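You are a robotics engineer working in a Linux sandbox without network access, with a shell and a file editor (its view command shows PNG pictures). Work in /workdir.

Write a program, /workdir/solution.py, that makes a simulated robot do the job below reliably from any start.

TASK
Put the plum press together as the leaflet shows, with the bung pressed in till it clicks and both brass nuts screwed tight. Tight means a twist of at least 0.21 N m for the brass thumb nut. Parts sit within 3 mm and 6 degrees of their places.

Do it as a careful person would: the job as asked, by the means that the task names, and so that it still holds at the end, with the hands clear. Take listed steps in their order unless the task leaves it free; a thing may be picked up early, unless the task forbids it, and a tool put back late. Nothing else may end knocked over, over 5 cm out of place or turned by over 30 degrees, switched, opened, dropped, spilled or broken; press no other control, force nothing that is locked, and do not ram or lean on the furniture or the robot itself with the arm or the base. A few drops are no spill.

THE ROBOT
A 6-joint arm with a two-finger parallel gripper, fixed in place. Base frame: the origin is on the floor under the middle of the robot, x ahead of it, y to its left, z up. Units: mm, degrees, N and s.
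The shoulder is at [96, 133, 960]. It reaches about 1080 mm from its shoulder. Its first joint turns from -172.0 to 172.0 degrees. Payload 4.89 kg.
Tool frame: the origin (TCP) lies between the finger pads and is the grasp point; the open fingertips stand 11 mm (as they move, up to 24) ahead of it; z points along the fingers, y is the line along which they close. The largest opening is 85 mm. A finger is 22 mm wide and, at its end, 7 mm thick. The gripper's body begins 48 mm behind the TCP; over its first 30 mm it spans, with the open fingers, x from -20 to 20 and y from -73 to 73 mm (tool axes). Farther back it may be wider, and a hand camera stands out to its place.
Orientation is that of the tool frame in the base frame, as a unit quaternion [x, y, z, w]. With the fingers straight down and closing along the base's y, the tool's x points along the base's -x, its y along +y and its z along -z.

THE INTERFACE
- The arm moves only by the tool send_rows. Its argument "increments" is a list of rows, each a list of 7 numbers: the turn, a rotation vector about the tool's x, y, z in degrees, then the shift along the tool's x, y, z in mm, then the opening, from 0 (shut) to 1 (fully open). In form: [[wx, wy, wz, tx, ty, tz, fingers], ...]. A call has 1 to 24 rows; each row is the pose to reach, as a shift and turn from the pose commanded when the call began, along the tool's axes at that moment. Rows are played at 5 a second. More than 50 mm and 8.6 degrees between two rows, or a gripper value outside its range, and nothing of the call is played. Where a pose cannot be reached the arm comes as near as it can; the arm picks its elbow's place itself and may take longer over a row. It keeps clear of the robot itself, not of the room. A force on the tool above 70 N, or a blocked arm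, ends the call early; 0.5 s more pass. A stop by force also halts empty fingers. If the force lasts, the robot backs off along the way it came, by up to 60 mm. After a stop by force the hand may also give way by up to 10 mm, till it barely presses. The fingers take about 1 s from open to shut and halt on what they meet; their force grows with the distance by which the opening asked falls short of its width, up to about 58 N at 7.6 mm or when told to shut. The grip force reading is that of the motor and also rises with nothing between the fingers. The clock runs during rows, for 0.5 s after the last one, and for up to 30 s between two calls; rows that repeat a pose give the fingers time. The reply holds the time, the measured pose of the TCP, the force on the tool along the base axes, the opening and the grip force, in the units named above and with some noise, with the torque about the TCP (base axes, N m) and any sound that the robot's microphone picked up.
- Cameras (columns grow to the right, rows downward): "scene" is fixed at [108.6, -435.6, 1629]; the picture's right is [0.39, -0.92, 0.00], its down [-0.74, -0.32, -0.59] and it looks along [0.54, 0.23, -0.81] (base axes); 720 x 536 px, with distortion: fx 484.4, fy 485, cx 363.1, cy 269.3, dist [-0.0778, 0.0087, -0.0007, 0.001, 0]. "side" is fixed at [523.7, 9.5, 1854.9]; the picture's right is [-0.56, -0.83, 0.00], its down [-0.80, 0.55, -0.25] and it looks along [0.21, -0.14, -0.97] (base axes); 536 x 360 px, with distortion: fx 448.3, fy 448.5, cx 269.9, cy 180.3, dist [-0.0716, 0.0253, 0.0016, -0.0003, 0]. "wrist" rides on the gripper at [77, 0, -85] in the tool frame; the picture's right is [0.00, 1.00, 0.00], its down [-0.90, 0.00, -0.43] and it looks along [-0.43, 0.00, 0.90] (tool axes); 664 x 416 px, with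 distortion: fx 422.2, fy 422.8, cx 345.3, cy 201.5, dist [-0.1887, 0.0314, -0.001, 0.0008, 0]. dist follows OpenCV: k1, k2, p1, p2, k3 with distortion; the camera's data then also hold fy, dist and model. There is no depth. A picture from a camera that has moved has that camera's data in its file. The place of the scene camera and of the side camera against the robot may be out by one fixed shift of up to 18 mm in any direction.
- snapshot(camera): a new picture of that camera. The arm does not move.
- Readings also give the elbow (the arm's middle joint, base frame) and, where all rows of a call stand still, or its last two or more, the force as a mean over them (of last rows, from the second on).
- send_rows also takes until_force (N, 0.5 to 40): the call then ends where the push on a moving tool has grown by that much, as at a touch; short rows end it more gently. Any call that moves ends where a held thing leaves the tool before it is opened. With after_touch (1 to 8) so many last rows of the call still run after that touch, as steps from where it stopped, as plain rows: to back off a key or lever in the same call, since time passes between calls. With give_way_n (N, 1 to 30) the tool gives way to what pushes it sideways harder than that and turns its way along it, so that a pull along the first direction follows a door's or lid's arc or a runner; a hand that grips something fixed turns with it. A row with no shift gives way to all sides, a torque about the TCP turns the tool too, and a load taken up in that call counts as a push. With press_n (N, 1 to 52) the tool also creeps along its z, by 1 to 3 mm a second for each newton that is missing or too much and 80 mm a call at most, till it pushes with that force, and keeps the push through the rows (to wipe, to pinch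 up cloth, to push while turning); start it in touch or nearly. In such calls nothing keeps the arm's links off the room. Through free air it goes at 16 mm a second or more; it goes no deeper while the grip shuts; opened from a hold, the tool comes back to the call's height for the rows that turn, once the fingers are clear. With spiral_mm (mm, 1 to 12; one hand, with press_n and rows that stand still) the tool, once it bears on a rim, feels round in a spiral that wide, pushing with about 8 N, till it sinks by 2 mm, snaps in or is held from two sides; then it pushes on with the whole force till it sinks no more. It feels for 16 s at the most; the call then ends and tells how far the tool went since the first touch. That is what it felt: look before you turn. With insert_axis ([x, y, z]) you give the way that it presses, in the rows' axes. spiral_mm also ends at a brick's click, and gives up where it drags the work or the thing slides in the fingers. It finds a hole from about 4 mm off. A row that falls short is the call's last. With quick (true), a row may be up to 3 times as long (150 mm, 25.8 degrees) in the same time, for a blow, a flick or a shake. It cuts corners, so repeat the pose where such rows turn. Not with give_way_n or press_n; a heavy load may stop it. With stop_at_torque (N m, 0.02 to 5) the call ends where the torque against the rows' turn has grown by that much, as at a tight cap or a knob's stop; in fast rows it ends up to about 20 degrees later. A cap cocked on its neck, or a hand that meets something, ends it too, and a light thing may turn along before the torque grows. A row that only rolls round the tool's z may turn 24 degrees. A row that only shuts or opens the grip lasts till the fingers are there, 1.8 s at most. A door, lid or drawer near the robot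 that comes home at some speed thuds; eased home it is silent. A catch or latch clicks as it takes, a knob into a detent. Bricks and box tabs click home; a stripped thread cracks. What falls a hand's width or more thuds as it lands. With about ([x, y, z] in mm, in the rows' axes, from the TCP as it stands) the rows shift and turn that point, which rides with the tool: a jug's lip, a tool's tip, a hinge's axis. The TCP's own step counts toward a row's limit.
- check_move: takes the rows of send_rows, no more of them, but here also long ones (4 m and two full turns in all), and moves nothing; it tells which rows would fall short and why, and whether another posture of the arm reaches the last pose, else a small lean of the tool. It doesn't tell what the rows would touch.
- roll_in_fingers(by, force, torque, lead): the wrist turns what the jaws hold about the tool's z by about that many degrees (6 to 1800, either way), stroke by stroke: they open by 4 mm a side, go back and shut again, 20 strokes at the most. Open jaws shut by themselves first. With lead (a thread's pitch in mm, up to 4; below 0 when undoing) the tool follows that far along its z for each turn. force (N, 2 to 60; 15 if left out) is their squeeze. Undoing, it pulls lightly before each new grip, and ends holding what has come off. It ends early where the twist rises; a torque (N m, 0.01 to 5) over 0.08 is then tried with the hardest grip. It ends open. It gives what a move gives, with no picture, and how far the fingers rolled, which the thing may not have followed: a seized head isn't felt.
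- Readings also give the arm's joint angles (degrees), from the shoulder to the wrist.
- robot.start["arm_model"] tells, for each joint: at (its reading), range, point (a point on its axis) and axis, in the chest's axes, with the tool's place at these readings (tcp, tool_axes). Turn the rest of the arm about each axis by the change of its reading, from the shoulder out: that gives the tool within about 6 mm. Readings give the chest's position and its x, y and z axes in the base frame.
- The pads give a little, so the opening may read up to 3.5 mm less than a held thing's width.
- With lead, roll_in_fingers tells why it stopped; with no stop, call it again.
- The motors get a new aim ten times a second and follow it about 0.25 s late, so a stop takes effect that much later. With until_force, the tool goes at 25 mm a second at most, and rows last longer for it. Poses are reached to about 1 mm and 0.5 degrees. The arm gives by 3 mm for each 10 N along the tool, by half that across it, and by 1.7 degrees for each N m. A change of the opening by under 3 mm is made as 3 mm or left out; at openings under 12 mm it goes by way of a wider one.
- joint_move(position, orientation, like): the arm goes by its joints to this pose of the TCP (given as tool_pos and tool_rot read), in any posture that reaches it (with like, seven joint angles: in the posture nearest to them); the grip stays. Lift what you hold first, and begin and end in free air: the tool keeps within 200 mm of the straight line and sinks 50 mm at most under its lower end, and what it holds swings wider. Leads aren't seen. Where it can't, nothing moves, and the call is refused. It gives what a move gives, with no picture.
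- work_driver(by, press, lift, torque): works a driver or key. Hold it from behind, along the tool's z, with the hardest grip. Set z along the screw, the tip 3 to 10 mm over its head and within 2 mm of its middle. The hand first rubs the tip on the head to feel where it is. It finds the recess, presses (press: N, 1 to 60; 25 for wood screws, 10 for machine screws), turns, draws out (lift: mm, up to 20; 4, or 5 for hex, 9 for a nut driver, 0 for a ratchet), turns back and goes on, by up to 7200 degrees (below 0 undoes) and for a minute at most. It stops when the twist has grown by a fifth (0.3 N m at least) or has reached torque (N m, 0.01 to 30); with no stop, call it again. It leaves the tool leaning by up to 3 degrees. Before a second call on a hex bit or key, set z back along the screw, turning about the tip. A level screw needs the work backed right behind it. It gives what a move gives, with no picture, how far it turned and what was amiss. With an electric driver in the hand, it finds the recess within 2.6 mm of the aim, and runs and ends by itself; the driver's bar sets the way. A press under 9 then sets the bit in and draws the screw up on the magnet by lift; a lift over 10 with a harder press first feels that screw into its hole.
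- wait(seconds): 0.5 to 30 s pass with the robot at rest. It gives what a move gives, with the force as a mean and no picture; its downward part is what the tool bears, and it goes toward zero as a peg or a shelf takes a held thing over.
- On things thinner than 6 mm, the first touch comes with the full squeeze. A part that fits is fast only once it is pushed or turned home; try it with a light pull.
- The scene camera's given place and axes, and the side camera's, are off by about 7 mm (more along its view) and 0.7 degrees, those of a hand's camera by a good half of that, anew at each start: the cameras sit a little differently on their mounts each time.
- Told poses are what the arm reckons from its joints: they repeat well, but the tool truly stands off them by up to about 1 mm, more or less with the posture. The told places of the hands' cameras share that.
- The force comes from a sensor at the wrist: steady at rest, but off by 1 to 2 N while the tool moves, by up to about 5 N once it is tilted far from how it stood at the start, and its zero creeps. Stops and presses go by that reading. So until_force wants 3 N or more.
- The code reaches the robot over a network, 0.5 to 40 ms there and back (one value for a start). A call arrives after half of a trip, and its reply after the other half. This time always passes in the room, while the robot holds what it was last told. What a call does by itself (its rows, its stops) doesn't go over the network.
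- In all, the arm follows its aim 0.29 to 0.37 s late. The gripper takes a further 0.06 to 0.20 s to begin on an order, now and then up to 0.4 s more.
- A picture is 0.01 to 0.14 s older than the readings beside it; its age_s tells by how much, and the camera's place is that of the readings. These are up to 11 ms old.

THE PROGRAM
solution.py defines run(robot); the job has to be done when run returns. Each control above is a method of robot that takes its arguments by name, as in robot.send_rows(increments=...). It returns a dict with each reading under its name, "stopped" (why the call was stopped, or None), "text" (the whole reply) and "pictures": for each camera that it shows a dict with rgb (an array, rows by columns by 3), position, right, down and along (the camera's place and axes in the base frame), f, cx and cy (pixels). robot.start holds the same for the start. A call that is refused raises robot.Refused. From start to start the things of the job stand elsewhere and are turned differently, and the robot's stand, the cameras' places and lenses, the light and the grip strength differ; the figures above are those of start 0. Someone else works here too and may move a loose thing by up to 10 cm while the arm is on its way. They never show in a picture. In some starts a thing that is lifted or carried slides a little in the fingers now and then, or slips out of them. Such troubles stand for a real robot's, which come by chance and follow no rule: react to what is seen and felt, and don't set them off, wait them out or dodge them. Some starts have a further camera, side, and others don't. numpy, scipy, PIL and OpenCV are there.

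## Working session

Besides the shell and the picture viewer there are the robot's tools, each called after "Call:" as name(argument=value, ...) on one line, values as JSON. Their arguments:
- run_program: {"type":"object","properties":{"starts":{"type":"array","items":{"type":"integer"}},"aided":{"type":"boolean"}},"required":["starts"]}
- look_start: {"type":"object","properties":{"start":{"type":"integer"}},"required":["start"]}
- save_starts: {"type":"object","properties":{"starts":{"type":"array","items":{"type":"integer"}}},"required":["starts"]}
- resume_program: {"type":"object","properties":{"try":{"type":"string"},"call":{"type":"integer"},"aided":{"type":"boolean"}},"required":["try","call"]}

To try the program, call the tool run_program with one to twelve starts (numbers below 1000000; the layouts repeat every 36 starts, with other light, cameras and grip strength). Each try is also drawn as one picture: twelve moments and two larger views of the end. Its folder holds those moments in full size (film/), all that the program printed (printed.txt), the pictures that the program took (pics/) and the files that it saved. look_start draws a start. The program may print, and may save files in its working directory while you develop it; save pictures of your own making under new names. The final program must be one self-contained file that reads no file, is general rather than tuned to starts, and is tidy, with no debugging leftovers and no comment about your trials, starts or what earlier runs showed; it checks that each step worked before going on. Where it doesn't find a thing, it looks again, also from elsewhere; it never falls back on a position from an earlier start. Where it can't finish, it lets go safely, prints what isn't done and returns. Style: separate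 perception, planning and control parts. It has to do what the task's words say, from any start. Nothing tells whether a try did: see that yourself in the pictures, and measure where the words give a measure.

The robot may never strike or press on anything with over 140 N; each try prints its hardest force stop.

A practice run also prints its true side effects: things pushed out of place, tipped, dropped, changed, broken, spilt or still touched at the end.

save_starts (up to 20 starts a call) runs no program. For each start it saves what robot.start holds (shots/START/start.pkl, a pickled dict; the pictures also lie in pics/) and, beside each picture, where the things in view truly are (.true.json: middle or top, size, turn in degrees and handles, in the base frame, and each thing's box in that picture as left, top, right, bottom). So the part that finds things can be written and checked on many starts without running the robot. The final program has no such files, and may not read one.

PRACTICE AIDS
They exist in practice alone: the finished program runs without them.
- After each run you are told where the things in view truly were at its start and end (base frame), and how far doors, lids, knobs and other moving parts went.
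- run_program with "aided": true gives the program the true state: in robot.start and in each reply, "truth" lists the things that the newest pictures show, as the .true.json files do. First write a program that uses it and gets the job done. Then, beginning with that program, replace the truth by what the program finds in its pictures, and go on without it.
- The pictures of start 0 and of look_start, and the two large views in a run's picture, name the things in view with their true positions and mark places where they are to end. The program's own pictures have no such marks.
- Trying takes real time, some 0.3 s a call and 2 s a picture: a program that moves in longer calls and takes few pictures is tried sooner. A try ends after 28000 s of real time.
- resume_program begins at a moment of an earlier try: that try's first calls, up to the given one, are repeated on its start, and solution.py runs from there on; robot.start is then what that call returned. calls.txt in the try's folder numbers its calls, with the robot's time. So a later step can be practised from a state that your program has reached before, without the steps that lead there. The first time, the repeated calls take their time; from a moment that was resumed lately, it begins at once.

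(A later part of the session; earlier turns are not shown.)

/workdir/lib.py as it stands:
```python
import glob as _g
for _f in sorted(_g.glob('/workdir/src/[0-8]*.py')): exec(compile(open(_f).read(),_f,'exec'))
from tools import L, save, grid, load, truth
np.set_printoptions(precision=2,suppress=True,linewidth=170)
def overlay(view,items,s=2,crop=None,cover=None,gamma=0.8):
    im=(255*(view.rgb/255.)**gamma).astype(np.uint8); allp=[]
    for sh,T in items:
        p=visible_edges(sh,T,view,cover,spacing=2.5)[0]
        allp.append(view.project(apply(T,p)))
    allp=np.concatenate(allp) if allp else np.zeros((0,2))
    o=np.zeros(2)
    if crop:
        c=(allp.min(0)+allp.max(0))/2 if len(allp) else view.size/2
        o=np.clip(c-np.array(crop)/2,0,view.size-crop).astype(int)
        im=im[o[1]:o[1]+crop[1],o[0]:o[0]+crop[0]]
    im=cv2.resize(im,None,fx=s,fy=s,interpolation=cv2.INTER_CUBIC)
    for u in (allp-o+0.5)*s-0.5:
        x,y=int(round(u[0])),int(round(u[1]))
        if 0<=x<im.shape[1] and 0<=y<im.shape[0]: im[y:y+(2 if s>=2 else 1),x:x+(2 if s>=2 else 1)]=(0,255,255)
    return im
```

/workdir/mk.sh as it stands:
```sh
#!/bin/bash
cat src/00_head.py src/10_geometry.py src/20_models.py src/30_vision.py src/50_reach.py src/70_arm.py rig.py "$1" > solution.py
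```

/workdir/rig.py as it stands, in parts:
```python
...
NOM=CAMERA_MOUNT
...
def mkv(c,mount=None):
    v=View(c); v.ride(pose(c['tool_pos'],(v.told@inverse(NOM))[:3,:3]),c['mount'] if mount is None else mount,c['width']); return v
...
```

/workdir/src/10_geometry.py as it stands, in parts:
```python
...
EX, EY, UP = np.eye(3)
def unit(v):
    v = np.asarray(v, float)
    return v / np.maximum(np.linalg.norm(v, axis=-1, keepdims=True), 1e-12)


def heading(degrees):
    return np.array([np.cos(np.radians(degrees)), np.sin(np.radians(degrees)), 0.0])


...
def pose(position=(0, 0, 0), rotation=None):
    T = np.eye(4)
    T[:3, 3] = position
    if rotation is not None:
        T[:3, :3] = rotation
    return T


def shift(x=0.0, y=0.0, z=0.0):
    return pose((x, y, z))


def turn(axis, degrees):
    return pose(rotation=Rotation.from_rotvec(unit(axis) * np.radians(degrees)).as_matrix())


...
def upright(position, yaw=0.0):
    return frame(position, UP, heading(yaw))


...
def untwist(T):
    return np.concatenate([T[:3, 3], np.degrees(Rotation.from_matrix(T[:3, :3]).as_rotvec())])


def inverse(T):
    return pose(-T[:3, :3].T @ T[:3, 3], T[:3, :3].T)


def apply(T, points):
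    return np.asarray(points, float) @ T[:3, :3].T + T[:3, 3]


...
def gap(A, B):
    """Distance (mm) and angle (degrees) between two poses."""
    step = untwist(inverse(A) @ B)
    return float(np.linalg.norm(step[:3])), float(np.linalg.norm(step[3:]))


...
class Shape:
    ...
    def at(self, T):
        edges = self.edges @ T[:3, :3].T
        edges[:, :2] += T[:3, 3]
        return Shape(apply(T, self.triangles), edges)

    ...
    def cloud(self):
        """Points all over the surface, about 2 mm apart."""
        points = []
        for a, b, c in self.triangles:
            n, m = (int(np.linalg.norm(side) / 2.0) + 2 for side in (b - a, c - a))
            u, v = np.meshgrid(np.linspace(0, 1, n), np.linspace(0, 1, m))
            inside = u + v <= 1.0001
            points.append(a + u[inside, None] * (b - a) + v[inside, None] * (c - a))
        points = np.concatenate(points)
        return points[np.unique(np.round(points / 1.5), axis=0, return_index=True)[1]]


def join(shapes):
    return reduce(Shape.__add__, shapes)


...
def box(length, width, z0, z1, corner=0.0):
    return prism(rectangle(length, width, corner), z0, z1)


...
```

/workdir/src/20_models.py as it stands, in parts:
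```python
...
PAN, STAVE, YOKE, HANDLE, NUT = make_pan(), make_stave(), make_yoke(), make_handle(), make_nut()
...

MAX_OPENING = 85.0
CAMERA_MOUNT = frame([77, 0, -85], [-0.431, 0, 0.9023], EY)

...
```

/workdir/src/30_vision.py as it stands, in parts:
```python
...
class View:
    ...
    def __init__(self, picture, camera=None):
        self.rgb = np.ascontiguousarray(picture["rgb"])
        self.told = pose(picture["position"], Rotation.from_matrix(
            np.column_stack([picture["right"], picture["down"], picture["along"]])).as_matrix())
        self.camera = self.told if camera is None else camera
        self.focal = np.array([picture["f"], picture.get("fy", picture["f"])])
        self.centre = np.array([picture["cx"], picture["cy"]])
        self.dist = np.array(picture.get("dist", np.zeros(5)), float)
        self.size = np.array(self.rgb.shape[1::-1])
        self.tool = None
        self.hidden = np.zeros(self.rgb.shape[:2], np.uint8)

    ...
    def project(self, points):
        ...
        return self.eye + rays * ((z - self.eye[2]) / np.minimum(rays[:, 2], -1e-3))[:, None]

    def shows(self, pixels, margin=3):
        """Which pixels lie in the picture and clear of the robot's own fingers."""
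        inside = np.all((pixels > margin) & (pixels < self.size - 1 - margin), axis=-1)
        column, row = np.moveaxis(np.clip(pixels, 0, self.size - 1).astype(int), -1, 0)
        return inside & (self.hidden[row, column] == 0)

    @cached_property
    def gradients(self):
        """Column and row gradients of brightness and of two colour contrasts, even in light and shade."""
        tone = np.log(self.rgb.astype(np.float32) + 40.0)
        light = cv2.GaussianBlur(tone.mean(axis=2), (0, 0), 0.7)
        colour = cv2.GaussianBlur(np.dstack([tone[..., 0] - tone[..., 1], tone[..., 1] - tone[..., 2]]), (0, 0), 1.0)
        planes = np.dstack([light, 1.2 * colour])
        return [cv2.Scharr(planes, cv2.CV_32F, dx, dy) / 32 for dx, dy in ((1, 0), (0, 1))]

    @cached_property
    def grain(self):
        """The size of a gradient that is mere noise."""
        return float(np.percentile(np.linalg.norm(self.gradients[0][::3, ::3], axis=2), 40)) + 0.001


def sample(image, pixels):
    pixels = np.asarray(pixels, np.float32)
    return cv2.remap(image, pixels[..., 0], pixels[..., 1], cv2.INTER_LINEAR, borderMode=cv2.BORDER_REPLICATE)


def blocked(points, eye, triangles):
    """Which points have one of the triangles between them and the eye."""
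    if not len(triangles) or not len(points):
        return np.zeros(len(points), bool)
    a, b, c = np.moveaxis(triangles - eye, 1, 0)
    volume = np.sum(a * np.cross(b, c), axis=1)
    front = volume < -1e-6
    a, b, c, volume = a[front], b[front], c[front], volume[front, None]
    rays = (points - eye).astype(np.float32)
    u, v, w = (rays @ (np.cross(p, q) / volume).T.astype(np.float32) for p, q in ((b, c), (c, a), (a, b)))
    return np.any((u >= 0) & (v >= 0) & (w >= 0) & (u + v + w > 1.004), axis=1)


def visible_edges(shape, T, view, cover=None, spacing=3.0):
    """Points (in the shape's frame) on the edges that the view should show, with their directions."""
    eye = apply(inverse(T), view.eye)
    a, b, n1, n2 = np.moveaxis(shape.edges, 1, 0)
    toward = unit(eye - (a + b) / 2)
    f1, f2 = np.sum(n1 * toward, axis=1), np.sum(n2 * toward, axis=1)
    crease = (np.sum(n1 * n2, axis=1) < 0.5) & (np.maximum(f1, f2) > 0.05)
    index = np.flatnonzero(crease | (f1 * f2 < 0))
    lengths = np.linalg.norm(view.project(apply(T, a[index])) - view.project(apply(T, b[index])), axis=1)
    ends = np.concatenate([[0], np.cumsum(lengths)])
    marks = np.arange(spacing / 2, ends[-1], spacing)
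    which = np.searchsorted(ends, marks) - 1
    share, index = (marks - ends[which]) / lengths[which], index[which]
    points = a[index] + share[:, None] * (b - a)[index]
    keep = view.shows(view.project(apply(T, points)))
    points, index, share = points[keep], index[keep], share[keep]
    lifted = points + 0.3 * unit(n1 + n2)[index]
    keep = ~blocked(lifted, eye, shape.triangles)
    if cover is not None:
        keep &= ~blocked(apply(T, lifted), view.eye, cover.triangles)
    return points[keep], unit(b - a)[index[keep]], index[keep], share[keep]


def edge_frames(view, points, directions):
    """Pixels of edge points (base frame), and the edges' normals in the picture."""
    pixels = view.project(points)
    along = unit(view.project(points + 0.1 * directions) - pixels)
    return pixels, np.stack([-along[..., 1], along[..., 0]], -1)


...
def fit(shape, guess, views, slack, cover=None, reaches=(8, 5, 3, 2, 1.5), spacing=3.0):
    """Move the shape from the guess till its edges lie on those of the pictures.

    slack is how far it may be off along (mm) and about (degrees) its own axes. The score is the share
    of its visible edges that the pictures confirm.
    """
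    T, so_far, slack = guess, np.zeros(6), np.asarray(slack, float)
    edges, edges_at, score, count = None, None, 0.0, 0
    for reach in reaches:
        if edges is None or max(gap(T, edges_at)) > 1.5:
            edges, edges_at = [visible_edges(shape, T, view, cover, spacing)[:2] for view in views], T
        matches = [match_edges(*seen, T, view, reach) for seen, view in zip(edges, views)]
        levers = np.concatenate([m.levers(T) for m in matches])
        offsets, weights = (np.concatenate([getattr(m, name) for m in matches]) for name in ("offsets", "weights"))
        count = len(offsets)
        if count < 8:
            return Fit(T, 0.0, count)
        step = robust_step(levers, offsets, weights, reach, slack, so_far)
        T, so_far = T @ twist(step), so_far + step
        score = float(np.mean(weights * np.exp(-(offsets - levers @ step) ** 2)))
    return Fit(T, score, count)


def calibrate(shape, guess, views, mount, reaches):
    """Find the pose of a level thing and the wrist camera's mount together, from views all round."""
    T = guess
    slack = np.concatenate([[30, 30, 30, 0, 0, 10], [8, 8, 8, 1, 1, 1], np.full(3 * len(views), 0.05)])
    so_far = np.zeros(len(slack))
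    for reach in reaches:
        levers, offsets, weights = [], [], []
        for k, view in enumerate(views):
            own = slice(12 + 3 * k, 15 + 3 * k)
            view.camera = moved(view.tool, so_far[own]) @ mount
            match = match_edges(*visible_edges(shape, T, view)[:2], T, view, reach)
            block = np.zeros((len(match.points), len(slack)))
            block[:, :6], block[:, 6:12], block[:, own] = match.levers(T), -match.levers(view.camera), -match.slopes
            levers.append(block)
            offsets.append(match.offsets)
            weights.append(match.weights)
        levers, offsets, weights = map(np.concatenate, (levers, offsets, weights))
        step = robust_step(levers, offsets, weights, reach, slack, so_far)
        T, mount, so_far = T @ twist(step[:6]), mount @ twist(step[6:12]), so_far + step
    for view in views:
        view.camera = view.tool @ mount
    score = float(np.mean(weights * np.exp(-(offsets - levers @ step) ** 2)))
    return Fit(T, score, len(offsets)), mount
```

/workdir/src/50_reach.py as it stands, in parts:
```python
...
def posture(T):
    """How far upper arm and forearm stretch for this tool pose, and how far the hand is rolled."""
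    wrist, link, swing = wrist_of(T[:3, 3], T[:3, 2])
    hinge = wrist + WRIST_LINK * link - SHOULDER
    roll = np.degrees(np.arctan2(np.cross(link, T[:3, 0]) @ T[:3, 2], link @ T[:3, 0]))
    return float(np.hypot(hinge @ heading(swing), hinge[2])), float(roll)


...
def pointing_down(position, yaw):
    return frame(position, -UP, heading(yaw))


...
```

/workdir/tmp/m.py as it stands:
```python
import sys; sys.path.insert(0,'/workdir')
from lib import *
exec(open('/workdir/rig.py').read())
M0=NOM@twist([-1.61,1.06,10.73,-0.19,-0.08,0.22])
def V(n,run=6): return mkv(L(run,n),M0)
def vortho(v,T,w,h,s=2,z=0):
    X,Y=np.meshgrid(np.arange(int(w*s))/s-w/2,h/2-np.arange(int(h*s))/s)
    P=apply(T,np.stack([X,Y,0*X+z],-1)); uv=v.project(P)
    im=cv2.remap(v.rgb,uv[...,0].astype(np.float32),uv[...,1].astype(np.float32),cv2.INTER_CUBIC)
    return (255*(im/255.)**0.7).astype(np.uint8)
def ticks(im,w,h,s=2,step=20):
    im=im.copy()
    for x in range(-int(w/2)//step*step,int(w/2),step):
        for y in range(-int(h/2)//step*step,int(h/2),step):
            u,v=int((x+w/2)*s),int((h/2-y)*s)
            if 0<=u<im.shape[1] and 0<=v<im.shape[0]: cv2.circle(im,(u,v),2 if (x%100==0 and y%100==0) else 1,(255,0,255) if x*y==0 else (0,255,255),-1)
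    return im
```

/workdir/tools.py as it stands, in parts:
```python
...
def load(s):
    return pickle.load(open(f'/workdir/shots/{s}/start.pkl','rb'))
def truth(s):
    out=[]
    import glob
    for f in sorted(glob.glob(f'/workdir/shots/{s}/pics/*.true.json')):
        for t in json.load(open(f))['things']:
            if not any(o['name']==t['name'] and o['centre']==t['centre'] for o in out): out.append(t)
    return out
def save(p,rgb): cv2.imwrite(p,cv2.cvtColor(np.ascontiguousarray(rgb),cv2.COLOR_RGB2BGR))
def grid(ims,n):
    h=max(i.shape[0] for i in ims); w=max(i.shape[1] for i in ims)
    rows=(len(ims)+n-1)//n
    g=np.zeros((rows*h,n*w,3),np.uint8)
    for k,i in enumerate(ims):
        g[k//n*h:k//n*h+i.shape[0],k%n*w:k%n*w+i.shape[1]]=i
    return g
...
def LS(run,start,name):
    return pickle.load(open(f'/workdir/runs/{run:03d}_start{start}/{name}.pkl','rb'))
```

View /workdir/tmp/a.png

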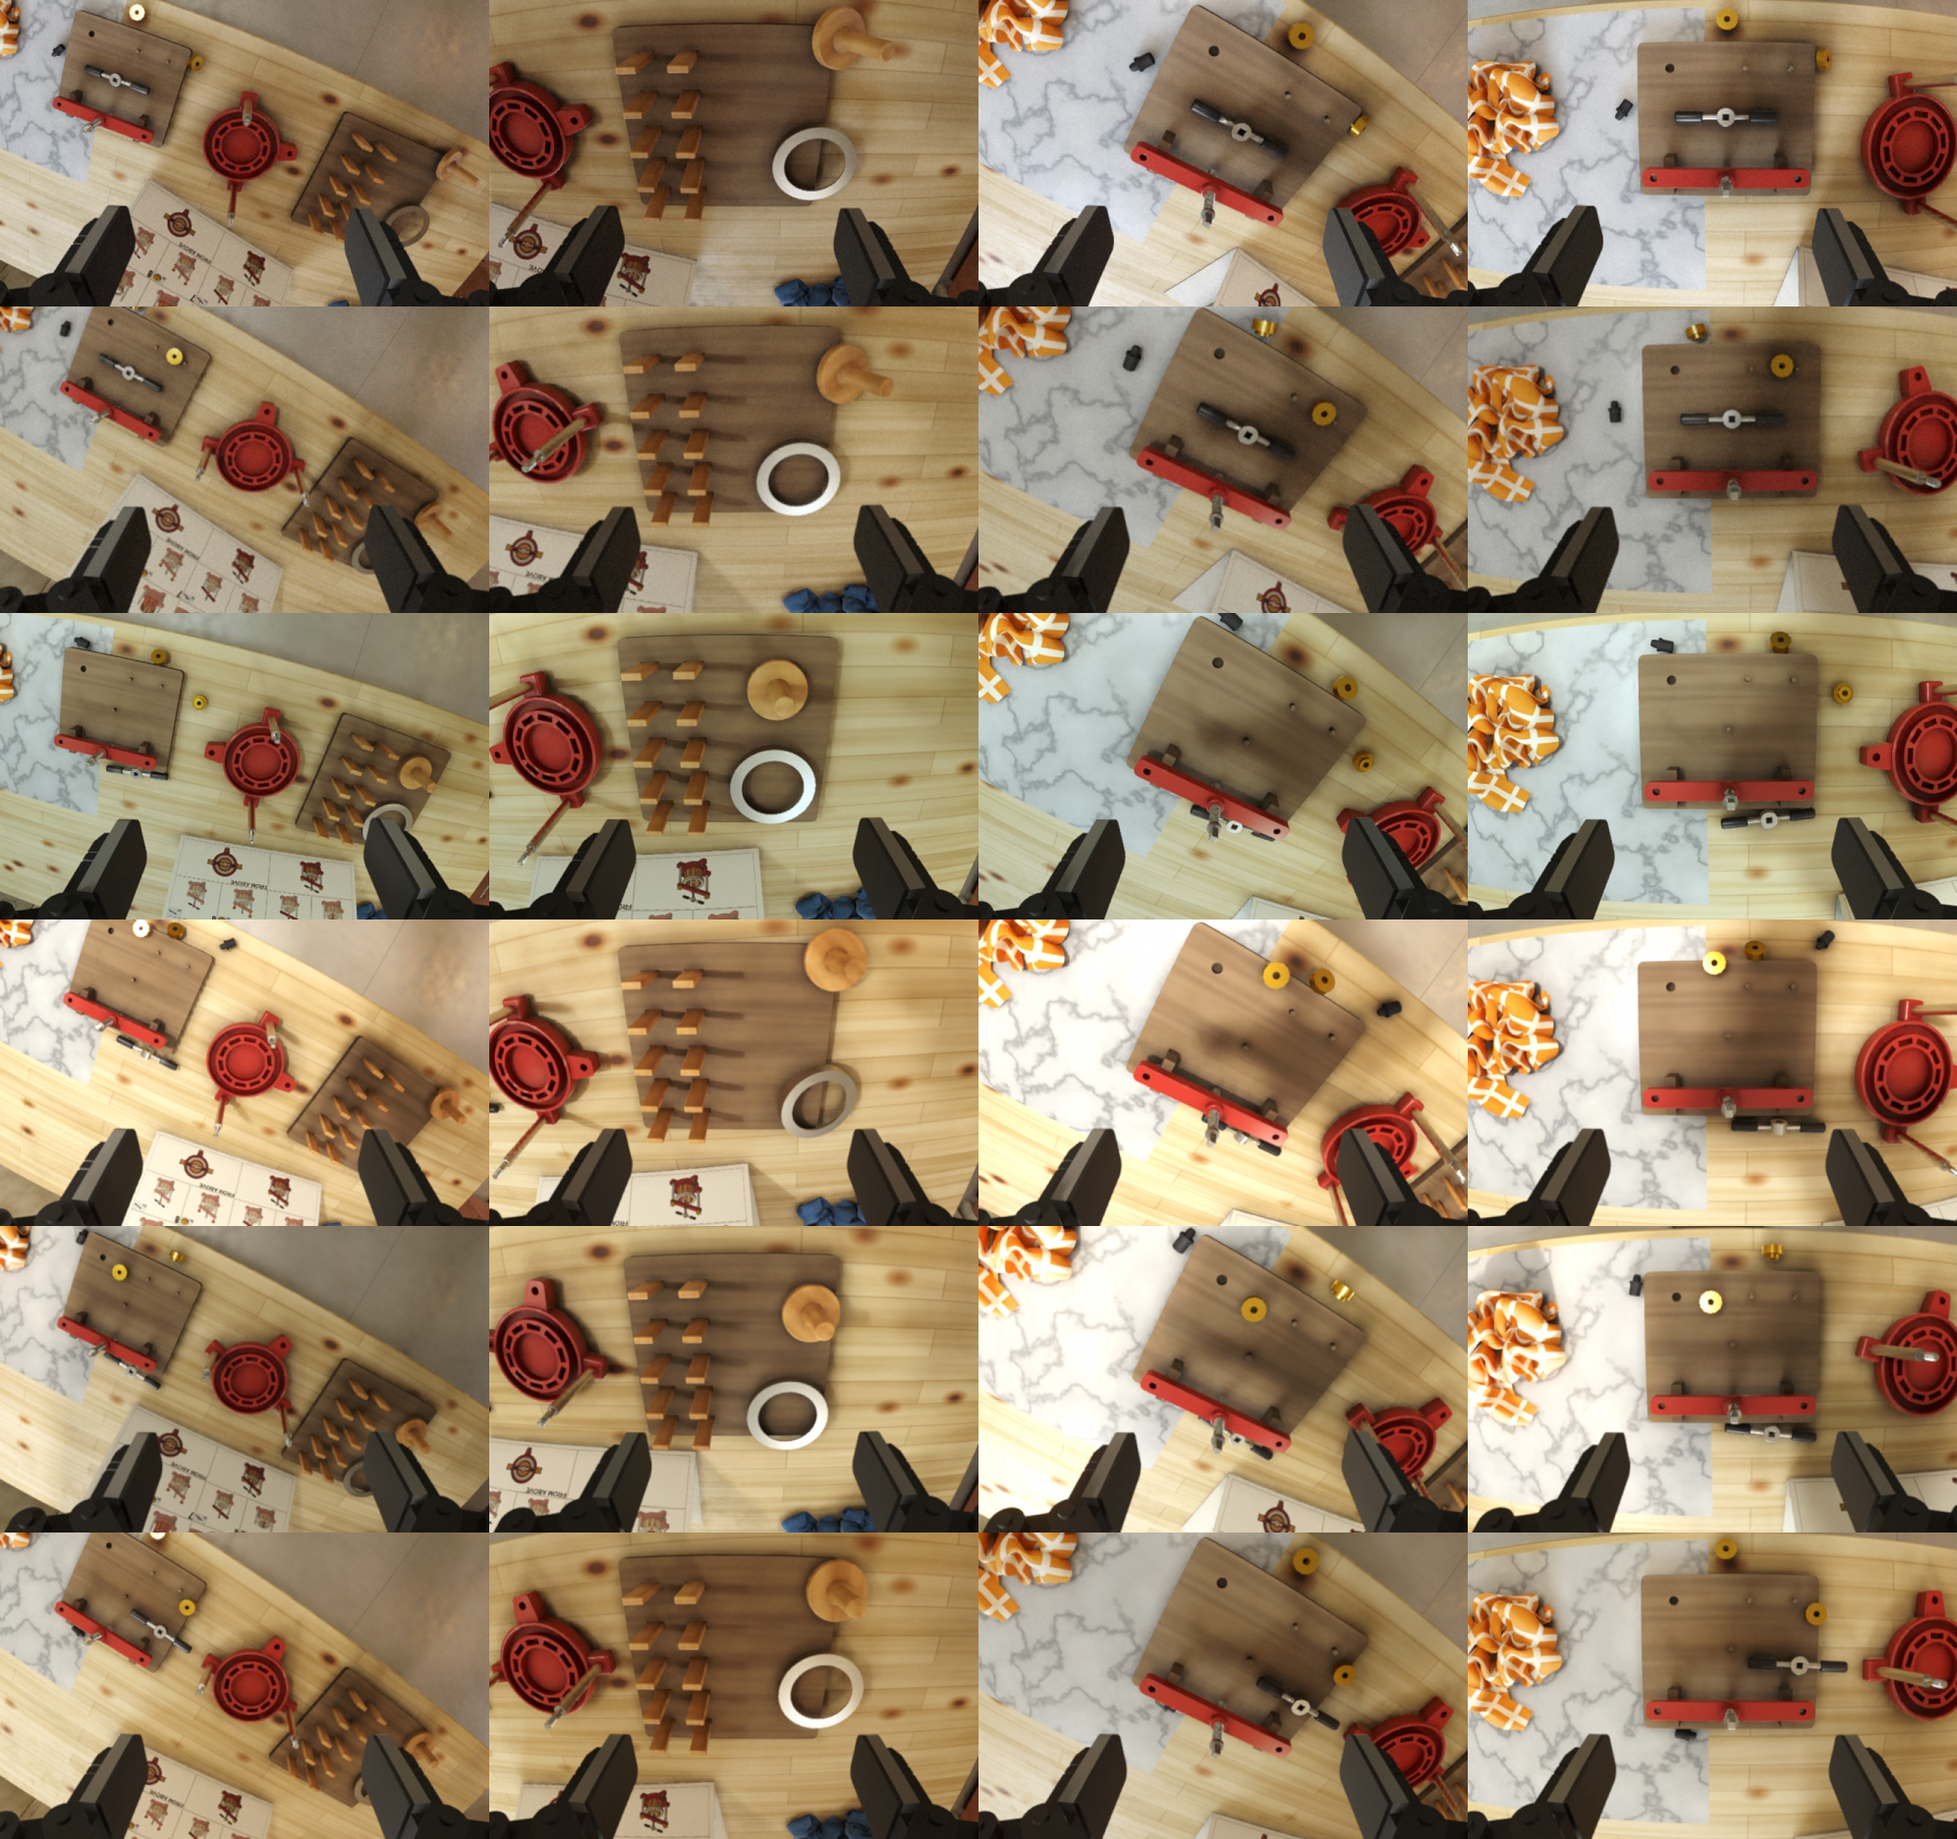

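```bash
cd /workdir; cat > tmp/a.py <<'E'
exec(open('/workdir/tmp/m.py').read())
from tools import LS
import glob
def feats(rgb):
    t=np.log(cv2.GaussianBlur(rgb,(0,0),1.0).astype(np.float32)+8)
    return t[...,0]-t[...,1],t[...,1]-t[...,2],t.mean(2)
ims=[]
for s in (1,8,10,11,19,28):
    for n in ('r1','t1','o'):
        rgb=LS(14,s,n)['rgb']; a,b,l=feats(rgb)
        a0,b0=np.median(a[:270]),np.median(b[:270]); l0=np.percentile(l[:270],70)
        print(s,n,np.array([a0,b0,l0]),end=' | ')
        if n=='o': ref=(a0,b0); print()
    for n in ('r1','t1','t0'):
        rgb=LS(14,s,n)['rgb']; a,b,l=feats(rgb); a=a-ref[0]; b=b-ref[1]; l=l-np.percentile(l[:270],70)
        o=(rgb.mean(2,keepdims=True)*0.4).astype(np.uint8).repeat(3,2)
        o[(l<-0.35)&(abs(a-0.05)<0.15)&(abs(b)<0.25)]=(90,60,30)
        o[(a>0.15)&(a<0.5)&(b>0.1)&(b<0.7)]=(255,140,0)
        o[(b>0.45)&(a<0.3)]=(255,255,0)
        o[(a>0.55)&(b<0.2)]=(255,0,0)
        o[(l<-0.8)&(b<-0.15)&(a<0.0)]=(0,120,255)
        ims.append(cv2.resize(o,None,fx=0.7,fy=0.7,interpolation=cv2.INTER_AREA))
save('tmp/a.png',grid(ims,3))
E
python tmp/a.py; python - <<'E'
exec(open('/workdir/tmp/m.py').read())
w=[]
for k in range(36):
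    p=[t for t in truth(k) if 'pan' in t['name']][0]; pan=upright([*p['centre'][:2],740],p['yaw'])@shift(0,18,0)
    w.append((k,round(max(posture(pointing_down(apply(pan,[s*90,0,215]),180))[0] for s in(-1,1)))))
print(sorted(w,key=lambda x:-x[1])[:8])
E
```

```text
1 r1 [0.25 0.34 4.78] | 1 t1 [0.18 0.24 5.11] | 1 o [0.17 0.23 4.91] | 
8 r1 [0.23 0.35 4.91] | 8 t1 [0.18 0.29 5.  ] | 8 o [0.13 0.24 5.01] | 
10 r1 [0.14 0.34 5.03] | 10 t1 [0.12 0.29 5.19] | 10 o [0.07 0.26 5.05] | 
11 r1 [0.24 0.36 5.11] | 11 t1 [0.19 0.29 5.36] | 11 o [0.15 0.27 5.35] | 
19 r1 [0.21 0.36 5.05] | 19 t1 [0.19 0.31 5.24] | 19 o [0.13 0.23 4.94] | 
28 r1 [0.28 0.44 4.89] | 28 t1 [0.2  0.34 5.11] | 28 o [0.17 0.27 5.03] | 
[(7, 810), (15, 776), (1, 772), (18, 764), (31, 756), (26, 747), (9, 743), (17, 743)]
```

View /workdir/tmp/a.png

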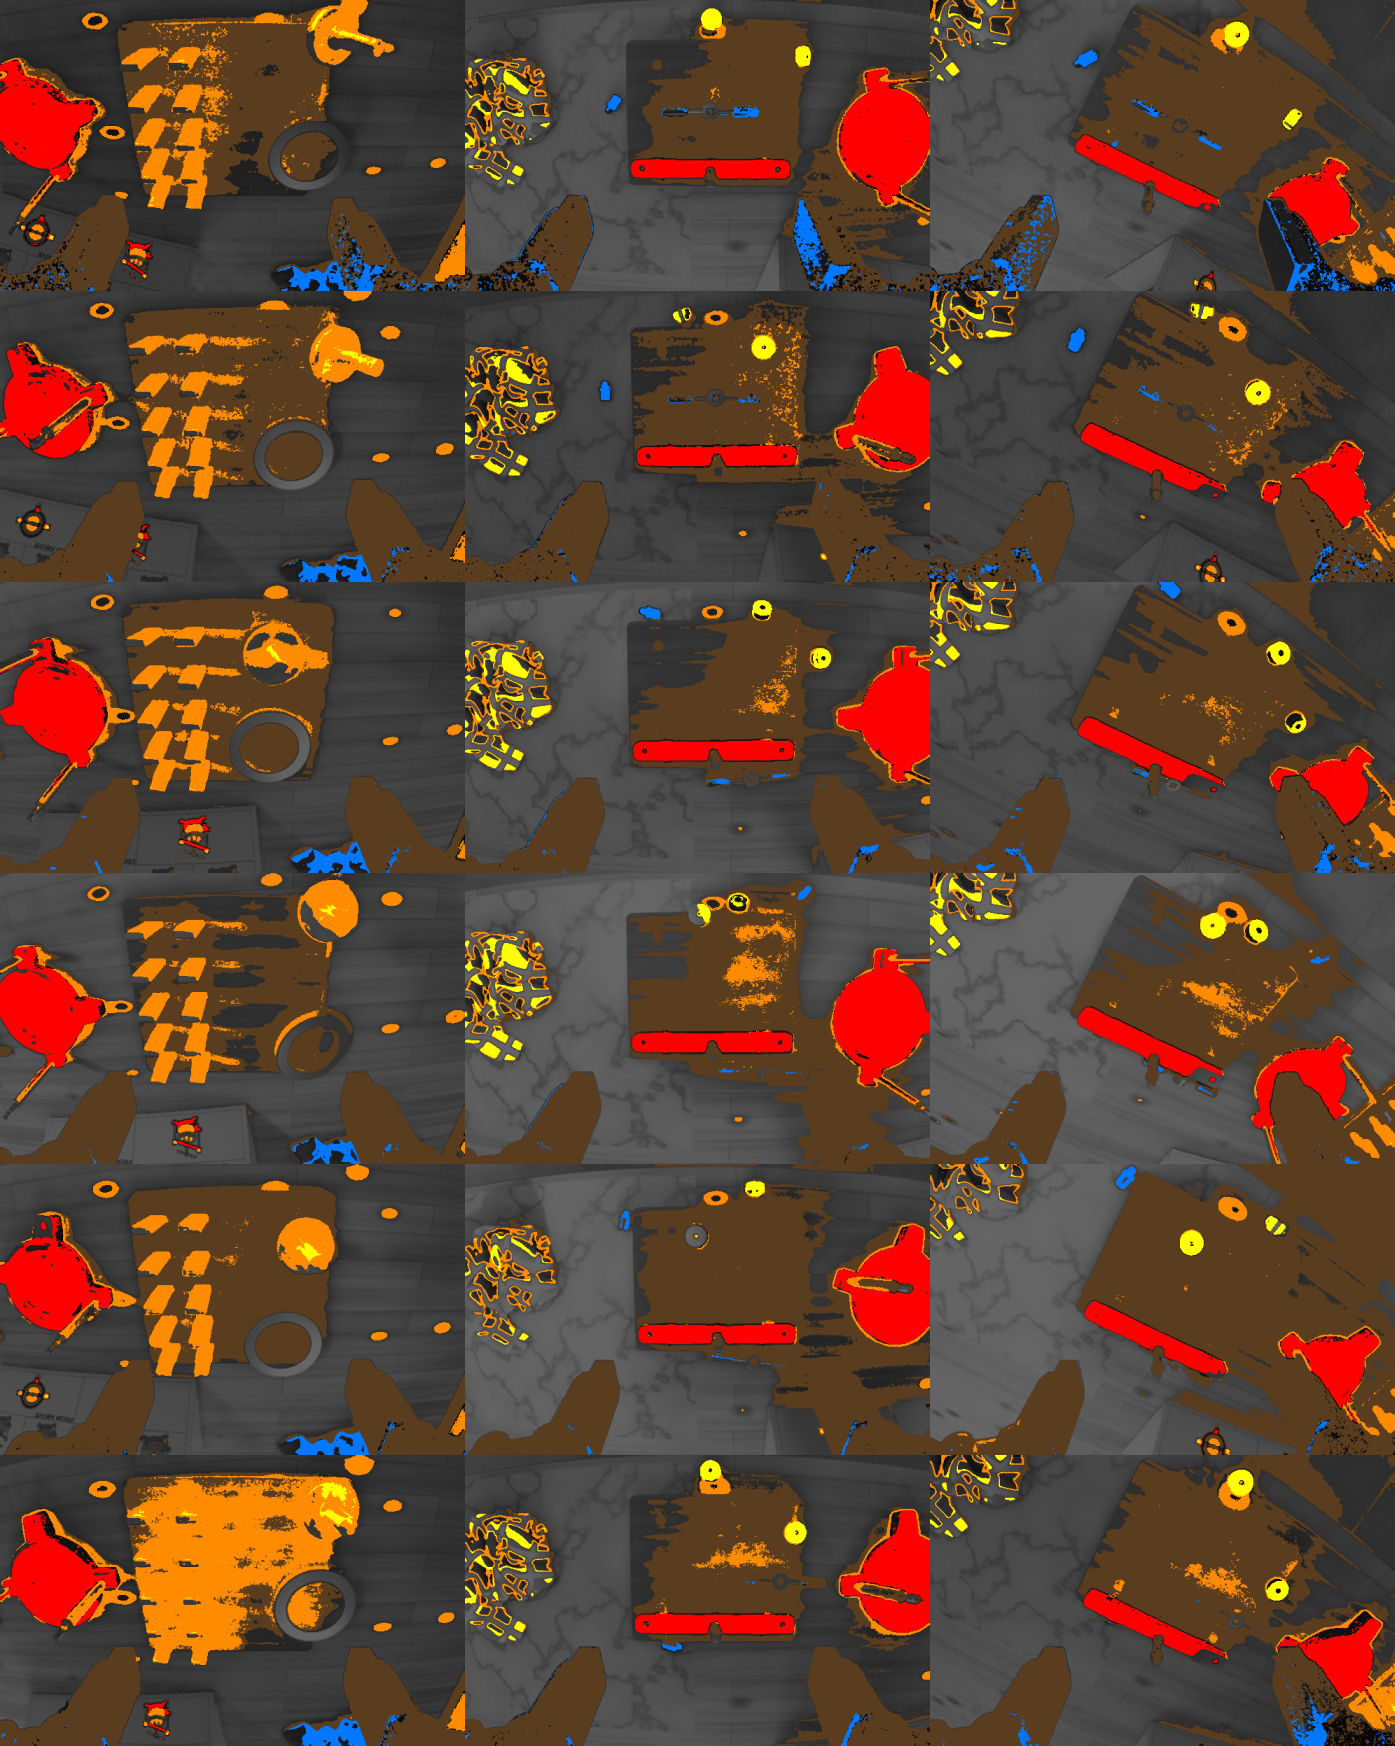

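```bash
cd /workdir; python - <<'E'
s=open('src/30_vision.py').read()
a=s.index('def visible_edges(');b=s.index('def edge_frames(')
s=s[:a]+'''def outline(shape, eye, spacing):
    """Points on the shape's edges as seen from the eye, this angle apart, with their directions and outsides."""
    a, b, n1, n2 = np.moveaxis(shape.edges, 1, 0)
    toward = unit(eye - (a + b) / 2)
    f1, f2 = np.sum(n1 * toward, axis=1), np.sum(n2 * toward, axis=1)
    crease = (np.sum(n1 * n2, axis=1) < 0.5) & (np.maximum(f1, f2) > 0.05)
    index = np.flatnonzero(crease | (f1 * f2 < 0))
    lengths = np.linalg.norm(unit(a[index] - eye) - unit(b[index] - eye), axis=1)
    ends = np.concatenate([[0], np.cumsum(lengths)])
    marks = np.arange(spacing / 2, ends[-1], spacing)
    which = np.searchsorted(ends, marks) - 1
    share, index = (marks - ends[which]) / lengths[which], index[which]
    points = a[index] + share[:, None] * (b - a)[index]
    lifted = points + 0.3 * unit(n1 + n2)[index]
    keep = ~blocked(lifted, eye, shape.triangles)
    return points[keep], unit(b - a)[index[keep]], lifted[keep]


def visible_edges(shape, T, view, cover=None, spacing=3.0):
    """Points (in the shape's frame) on the edges that the view should show, with their directions."""
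    points, directions, lifted = outline(shape, apply(inverse(T), view.eye), spacing / view.focal[0])
    keep = view.shows(view.project(apply(T, points)))
    if cover is not None:
        keep[keep] = ~blocked(apply(T, lifted[keep]), view.eye, cover.triangles)
    return points[keep], directions[keep]


'''+s[b:]
s=s.replace("visible_edges(shape, T, view, cover, spacing)[:2]","visible_edges(shape, T, view, cover, spacing)").replace("*visible_edges(shape, T, view)[:2]","*visible_edges(shape, T, view)")
s=s.replace('''

def sample(image''','''
    @cached_property
    def edge_maps(self):
        """For each of eight directions, how strong an edge runs by each pixel."""
        gx, gy = self.gradients
        maps = []
        for c, s, _ in map(heading, np.arange(8) * 22.5):
            across, along = np.linalg.norm(gx * c + gy * s, axis=2), np.linalg.norm(gx * s - gy * c, axis=2)
            clear = np.maximum(across - 1.5 * along - self.grain, 0)
            maps.append(clear / (clear + 4 * self.grain + 0.03))
        return np.array(maps)

    def spread_edges(self, tolerance):
        """The edge maps, smeared over this many pixels and with even clutter taken out."""
        if tolerance not in self.spread:
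            disc = cv2.getStructuringElement(cv2.MORPH_ELLIPSE, (2 * tolerance - 1,) * 2)
            near = [cv2.GaussianBlur(cv2.dilate(m, disc), (0, 0), tolerance / 2) for m in self.edge_maps]
            self.spread[tolerance] = np.array([m - 0.5 * cv2.blur(m, (8 * tolerance,) * 2) for m in near])
        return self.spread[tolerance]

    @cached_property
    def tints(self):
        """Loose masks of the kit's colours."""
        tone = np.log(cv2.GaussianBlur(self.rgb, (0, 0), 1.0).astype(np.float32) + 8.0)
        rosy, warm, light = tone[..., 0] - tone[..., 1], tone[..., 1] - tone[..., 2], tone.mean(axis=2)
        light = light - np.percentile(light[self.hidden == 0], 70)
        return {"red": (rosy > 0.6) & (warm < 0.6 * rosy),
                "brass": (warm > 0.62) & (rosy < 0.5 * warm + 0.05),
                "beech": (rosy > 0.2) & (rosy < 0.7) & (warm > 0.3) & (warm < 1.1),
                "black": (light < -0.65) & (rosy + warm < 0.5),
                "walnut": (light < -0.1) & (rosy > 0.05) & (rosy < 0.5) & (warm > 0.1),
                "paper": (light > -0.6) & (np.abs(rosy) < 0.25) & (np.abs(warm) < 0.25),
                "steel": np.ones(light.shape, bool)}

    def tinted(self, tint, points, radius=0):
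        """For each point: 1 if the picture has that colour there or within radius pixels, 0 if not, nan if unseen."""
        mask = cv2.dilate(self.tints[tint].astype(np.uint8), np.ones((2 * radius + 1,) * 2, np.uint8))
        pixels = self.project(points)
        column, row = np.clip(np.round(pixels), 0, self.size - 1).astype(int).T
        return np.where(self.shows(pixels), mask[row, column], np.nan)


def sample(image''')
s=s.replace('''        self.tool = None
''','''        self.tool, self.spread = None, {}
''')
s+='''

@lru_cache(maxsize=None)
def sparse_outline(shape, direction):
    """A few dozen edge points of the shape as seen from this rounded direction."""
    points, directions, _ = outline(shape, shape.middle + 420 * unit(direction), shape.radius / 12000)
    chosen = np.unique(np.linspace(0, len(points) - 1, 56).astype(int))
    return points[chosen], directions[chosen]


def edge_support(shape, rotation, places, views, tolerance):
    """How well the pictures' edges fit the shape, turned so, at each of these nearby places."""
    total, count = np.zeros(len(places)), np.full(len(places), 25.0)
    T = pose(places.mean(axis=0), rotation)
    for view in views:
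        toward = unit(apply(inverse(T), view.eye) - shape.middle)
        points, directions = (p @ rotation.T for p in sparse_outline(shape, tuple(np.round(toward * 6))))
        normals = edge_frames(view, points + T[:3, 3], directions)[1]
        bins = np.round(np.degrees(np.arctan2(normals[:, 1], normals[:, 0])) / 22.5).astype(int) % 8
        pixels = view.project(places[:, None] + points)
        column, row = np.moveaxis(np.clip(np.round(pixels), 0, view.size - 1).astype(int), -1, 0)
        shown = view.shows(pixels)
        total += np.sum(view.spread_edges(tolerance)[bins, row, column] * shown, axis=1)
        count += shown.sum(axis=1)
    return total / count


def search(shape, spots, rotations, views, ground, tolerance, keep):
    """The likeliest poses of the shape, lying on the ground with its middle over one of the spots."""
    found = []
    tiles = np.unique(np.floor(spots / 110), axis=0, return_inverse=True)[1].ravel()
    for tile in np.unique(tiles):
        middles = spots[tiles == tile]
        near = [view for view in views if view.shows(view.project([*middles.mean(axis=0), ground(middles[0])]), -120)]
        for rotation in rotations:
            origins = middles - (rotation @ shape.middle)[:2]
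            feet = shape.feet @ rotation.T
            places = np.column_stack([origins, np.max(ground(origins[:, None] + feet[:, :2]) - feet[:, 2], axis=1)])
            scores = edge_support(shape, rotation, places, near, tolerance)
            found += [(scores[k], pose(places[k], rotation)) for k in np.argsort(-scores)[:3]]
    best = []
    for _, T in sorted(found, key=lambda item: -item[0])[:40 * keep]:
        alike = [B for B in best if np.linalg.norm(apply(B, shape.middle) - apply(T, shape.middle)) < 12]
        if len(alike) < 4 and all(gap(B, T)[1] > 20 for B in alike):
            best.append(T)
    return best[:keep]
'''
open('src/30_vision.py','w').write(s)
s=open('src/10_geometry.py').read()
s=s.replace('''

def join(shapes)''','''
    @cached_property
    def middle(self):
        corners = self.triangles.reshape(-1, 3)
        return (corners.min(axis=0) + corners.max(axis=0)) / 2

    @cached_property
    def radius(self):
        return float(np.linalg.norm(self.triangles - self.middle, axis=2).max())

    @cached_property
    def feet(self):
        """A few points of the surface, the outermost among them, for laying the shape on the ground."""
        directions = np.stack(np.meshgrid(*[[-2, -1, 0, 1, 2]] * 3), -1).reshape(-1, 3) + 0.01
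        corners = self.triangles.reshape(-1, 3)
        return np.concatenate([np.unique(corners[np.argmax(corners @ directions.T, axis=0)], axis=0),
                               thinned(self.cloud, self.radius / 2.5)])


def thinned(points, spacing):
    return points[np.unique(np.round(points / spacing), axis=0, return_index=True)[1]]


def join(shapes)''').replace('''        points = np.concatenate(points)
        return points[np.unique(np.round(points / 1.5), axis=0, return_index=True)[1]]
''','''        return thinned(np.concatenate(points), 1.5)
''')
open('src/10_geometry.py','w').write(s)
s=open('src/20_models.py').read()
s=s.replace('''
MAX_OPENING = 85.0''','''LEAFLET = box(428, 300, -3, 0).at(turn(EX, 55) @ shift(0, 150))

MAX_OPENING = 85.0''')
open('src/20_models.py','w').write(s)
E
cat >> tmp/m.py <<'E'
from tools import LS
import pickle,time,glob
def DS(s,run=None):
    d=sorted(glob.glob(f'/workdir/runs/{run:03d}_start{s}' if run else f'/workdir/runs/01[4-6]_start{s}'))[-1]
    vs={n:mkv(pickle.load(open(f'{d}/{n}.pkl','rb')),NOM) for n in 'o c0 c1 c2 c3 r0 r1 r2 t0 t1 t2'.split()}
    tr=pickle.load(open(f'{d}/truth.pkl','rb')); out=[]
    for t in tr:
        if not any(o['name']==t['name'] and np.linalg.norm(np.subtract(o['centre'],t['centre']))<3 for o in out): out.append(t)
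    return vs,out,pickle.load(open(f'{d}/start.pkl','rb'))
def disc(c,r,step,r0=0):
    g=np.stack(np.meshgrid(*[np.arange(-r,r+.1,step)]*2),-1).reshape(-1,2); d=np.linalg.norm(g,axis=1); return g[(d<=r)&(d>=r0)]+np.asarray(c)[:2]
E
cat > tmp/a.py <<'E'
exec(open('/workdir/tmp/m.py').read())
for s in (1,8,10,11,19,28):
    vs,tr,st=DS(s); t0=time.time(); o=vs['o']
    p=[t for t in tr if 'pan' in t['name']][0]; true=upright([*p['centre'][:2],740],p['yaw'])@shift(0,18,0)
    spots=disc([690,-245],400,5); P=np.column_stack([spots,np.full(len(spots),765)])
    red=np.nanmean([o.tinted('red',P+40*heading(a)) for a in range(0,360,45)],axis=0)
    spots=spots[red>0.6]
    flat=lambda xy:np.full(np.shape(xy)[:-1],740.)
    c=search(PAN,spots,[turn(UP,a)[:3,:3] for a in range(0,360,6)],[o],flat,3,6); t1=time.time()
    fs=[fit(PAN,T,[o],(10,10,0,0,0,10)) for T in c]; f=max(fs,key=lambda f:f.score)
    print(s,len(spots),[round(x.score,2) for x in fs],untwist(inverse(true)@f.pose),round(t1-t0,1),round(time.time()-t1,1))
    C=[vs[n] for n in ('o','c0','c1','c2','c3')]; t1=time.time()
    f,m=calibrate(PAN,f.pose,C,NOM,(14,12,10,8,6,4,3,2,1.5,1.5)); print('   ',f.score,untwist(inverse(true)@f.pose),untwist(inverse(NOM)@m),round(time.time()-t1,1))
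    print('   ',[ (round(g.score,2),untwist(inverse(f.pose)@g.pose)[[0,1,5]]) for g in [fit(PAN,f.pose,[v],(2,2,0,0,0,2),reaches=(3,2,1.5)) for v in C]])
    pickle.dump((f.pose,m),open(f'tmp/cal{s}.pkl','wb'))
E
python tmp/a.py 2>&1 | grep -v -i warn
```

```text
  red=np.nanmean([o.tinted('red',P+40*heading(a)) for a in range(0,360,45)],axis=0)
1 546 [0.43, 0.45, 0.37, 0.37, 0.37, 0.36] [-2.87  7.16  0.   -0.    0.   -0.06] 1.0 0.2
    0.4848726219812368 [ 0.23  0.48 -0.06  0.   -0.    0.25] [ 5.35 -1.96  1.29  0.    0.15 -0.42] 1.0
    [(0.45, array([-0.14,  0.12,  0.18])), (0.53, array([0.03, 0.08, 0.01])), (0.45, array([ 0.07, -0.06, -0.01])), (0.48, array([-0.05,  0.05, -0.07])), (0.5, array([ 0.02, -0.07,  0.  ]))]
8 527 [0.4, 0.38, 0.34, 0.34, 0.34, 0.34] [ 0.12 -5.72 -0.   -0.   -0.    0.77] 0.7 0.2
    0.43841230164747796 [-0.17  0.   -0.83  0.   -0.    0.24] [-0.59  0.54  3.7  -0.4  -0.06  0.42] 0.8
    [(0.4, array([-0.02, -0.12,  0.03])), (0.46, array([-0.13,  0.08,  0.11])), (0.43, array([-0.1 , -0.19, -0.1 ])), (0.45, array([-0.14, -0.11,  0.15])), (0.45, array([ 0.2 ,  0.02, -0.07]))]
10 565 [0.47, 0.49, 0.4, 0.4, 0.22, 0.4] [ 2.48 -4.2   0.    0.   -0.    0.61] 0.7 0.2
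    0.5497446598856934 [ 0.54 -0.1  -0.14 -0.   -0.    0.48] [-1.22 -0.55  6.02  0.05  0.54  0.27] 0.8
    [(0.54, array([-0.04, -0.08, -0.1 ])), (0.57, array([ 0.02,  0.04, -0.07])), (0.49, array([-0.01,  0.08, -0.01])), (0.57, array([-0.03,  0.02, -0.  ])), (0.57, array([ 0.02, -0.05,  0.03]))]
11 573 [0.47, 0.44, 0.38, 0.35, 0.38, 0.38] [-1.41  2.25  0.   -0.    0.   -0.41] 0.7 0.2
    0.5231059213673354 [ 0.04  1.02 -0.36  0.   -0.   -0.35] [ 1.91 -2.8   4.91 -0.18 -0.    0.04] 0.8
    [(0.47, array([-0.02, -0.01, -0.01])), (0.56, array([-0.01, -0.02,  0.04])), (0.49, array([-0.05,  0.07, -0.15])), (0.52, array([ 0.03, -0.01, -0.03])), (0.55, array([-0.01,  0.03, -0.01]))]
19 531 [0.43, 0.41, 0.33, 0.37, 0.37, 0.38] [-4.79  1.26  0.    0.   -0.   -0.01] 0.6 0.2
    0.49121344467958256 [ 0.38 -0.93 -0.77 -0.    0.   -0.08] [-4.12 -2.39 -4.02  0.25  0.14 -0.01] 0.8
    [(0.44, array([ 0.14,  0.07, -0.27])), (0.53, array([-0.01,  0.01,  0.  ])), (0.45, array([ 0.01,  0.15, -0.05])), (0.5, array([-0.03, -0.03,  0.1 ])), (0.52, array([ 0.  , -0.03, -0.12]))]
28 616 [0.43, 0.42, 0.38, 0.38, 0.37, 0.37] [-2.4   1.28  0.    0.    0.    0.72] 0.9 0.2
    0.48903800551475507 [-0.74  0.39  0.8   0.    0.    0.43] [ 0.25  1.39  2.16  0.28 -0.1  -0.05] 0.8
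    [(0.45, array([-0.03, -0.15,  0.49])), (0.53, array([-0.06,  0.03,  0.01])), (0.46, array([ 0.07, -0.1 , -0.07])), (0.49, array([-0.09, -0.06,  0.13])), (0.5, array([ 0.13,  0.04, -0.15]))]
```

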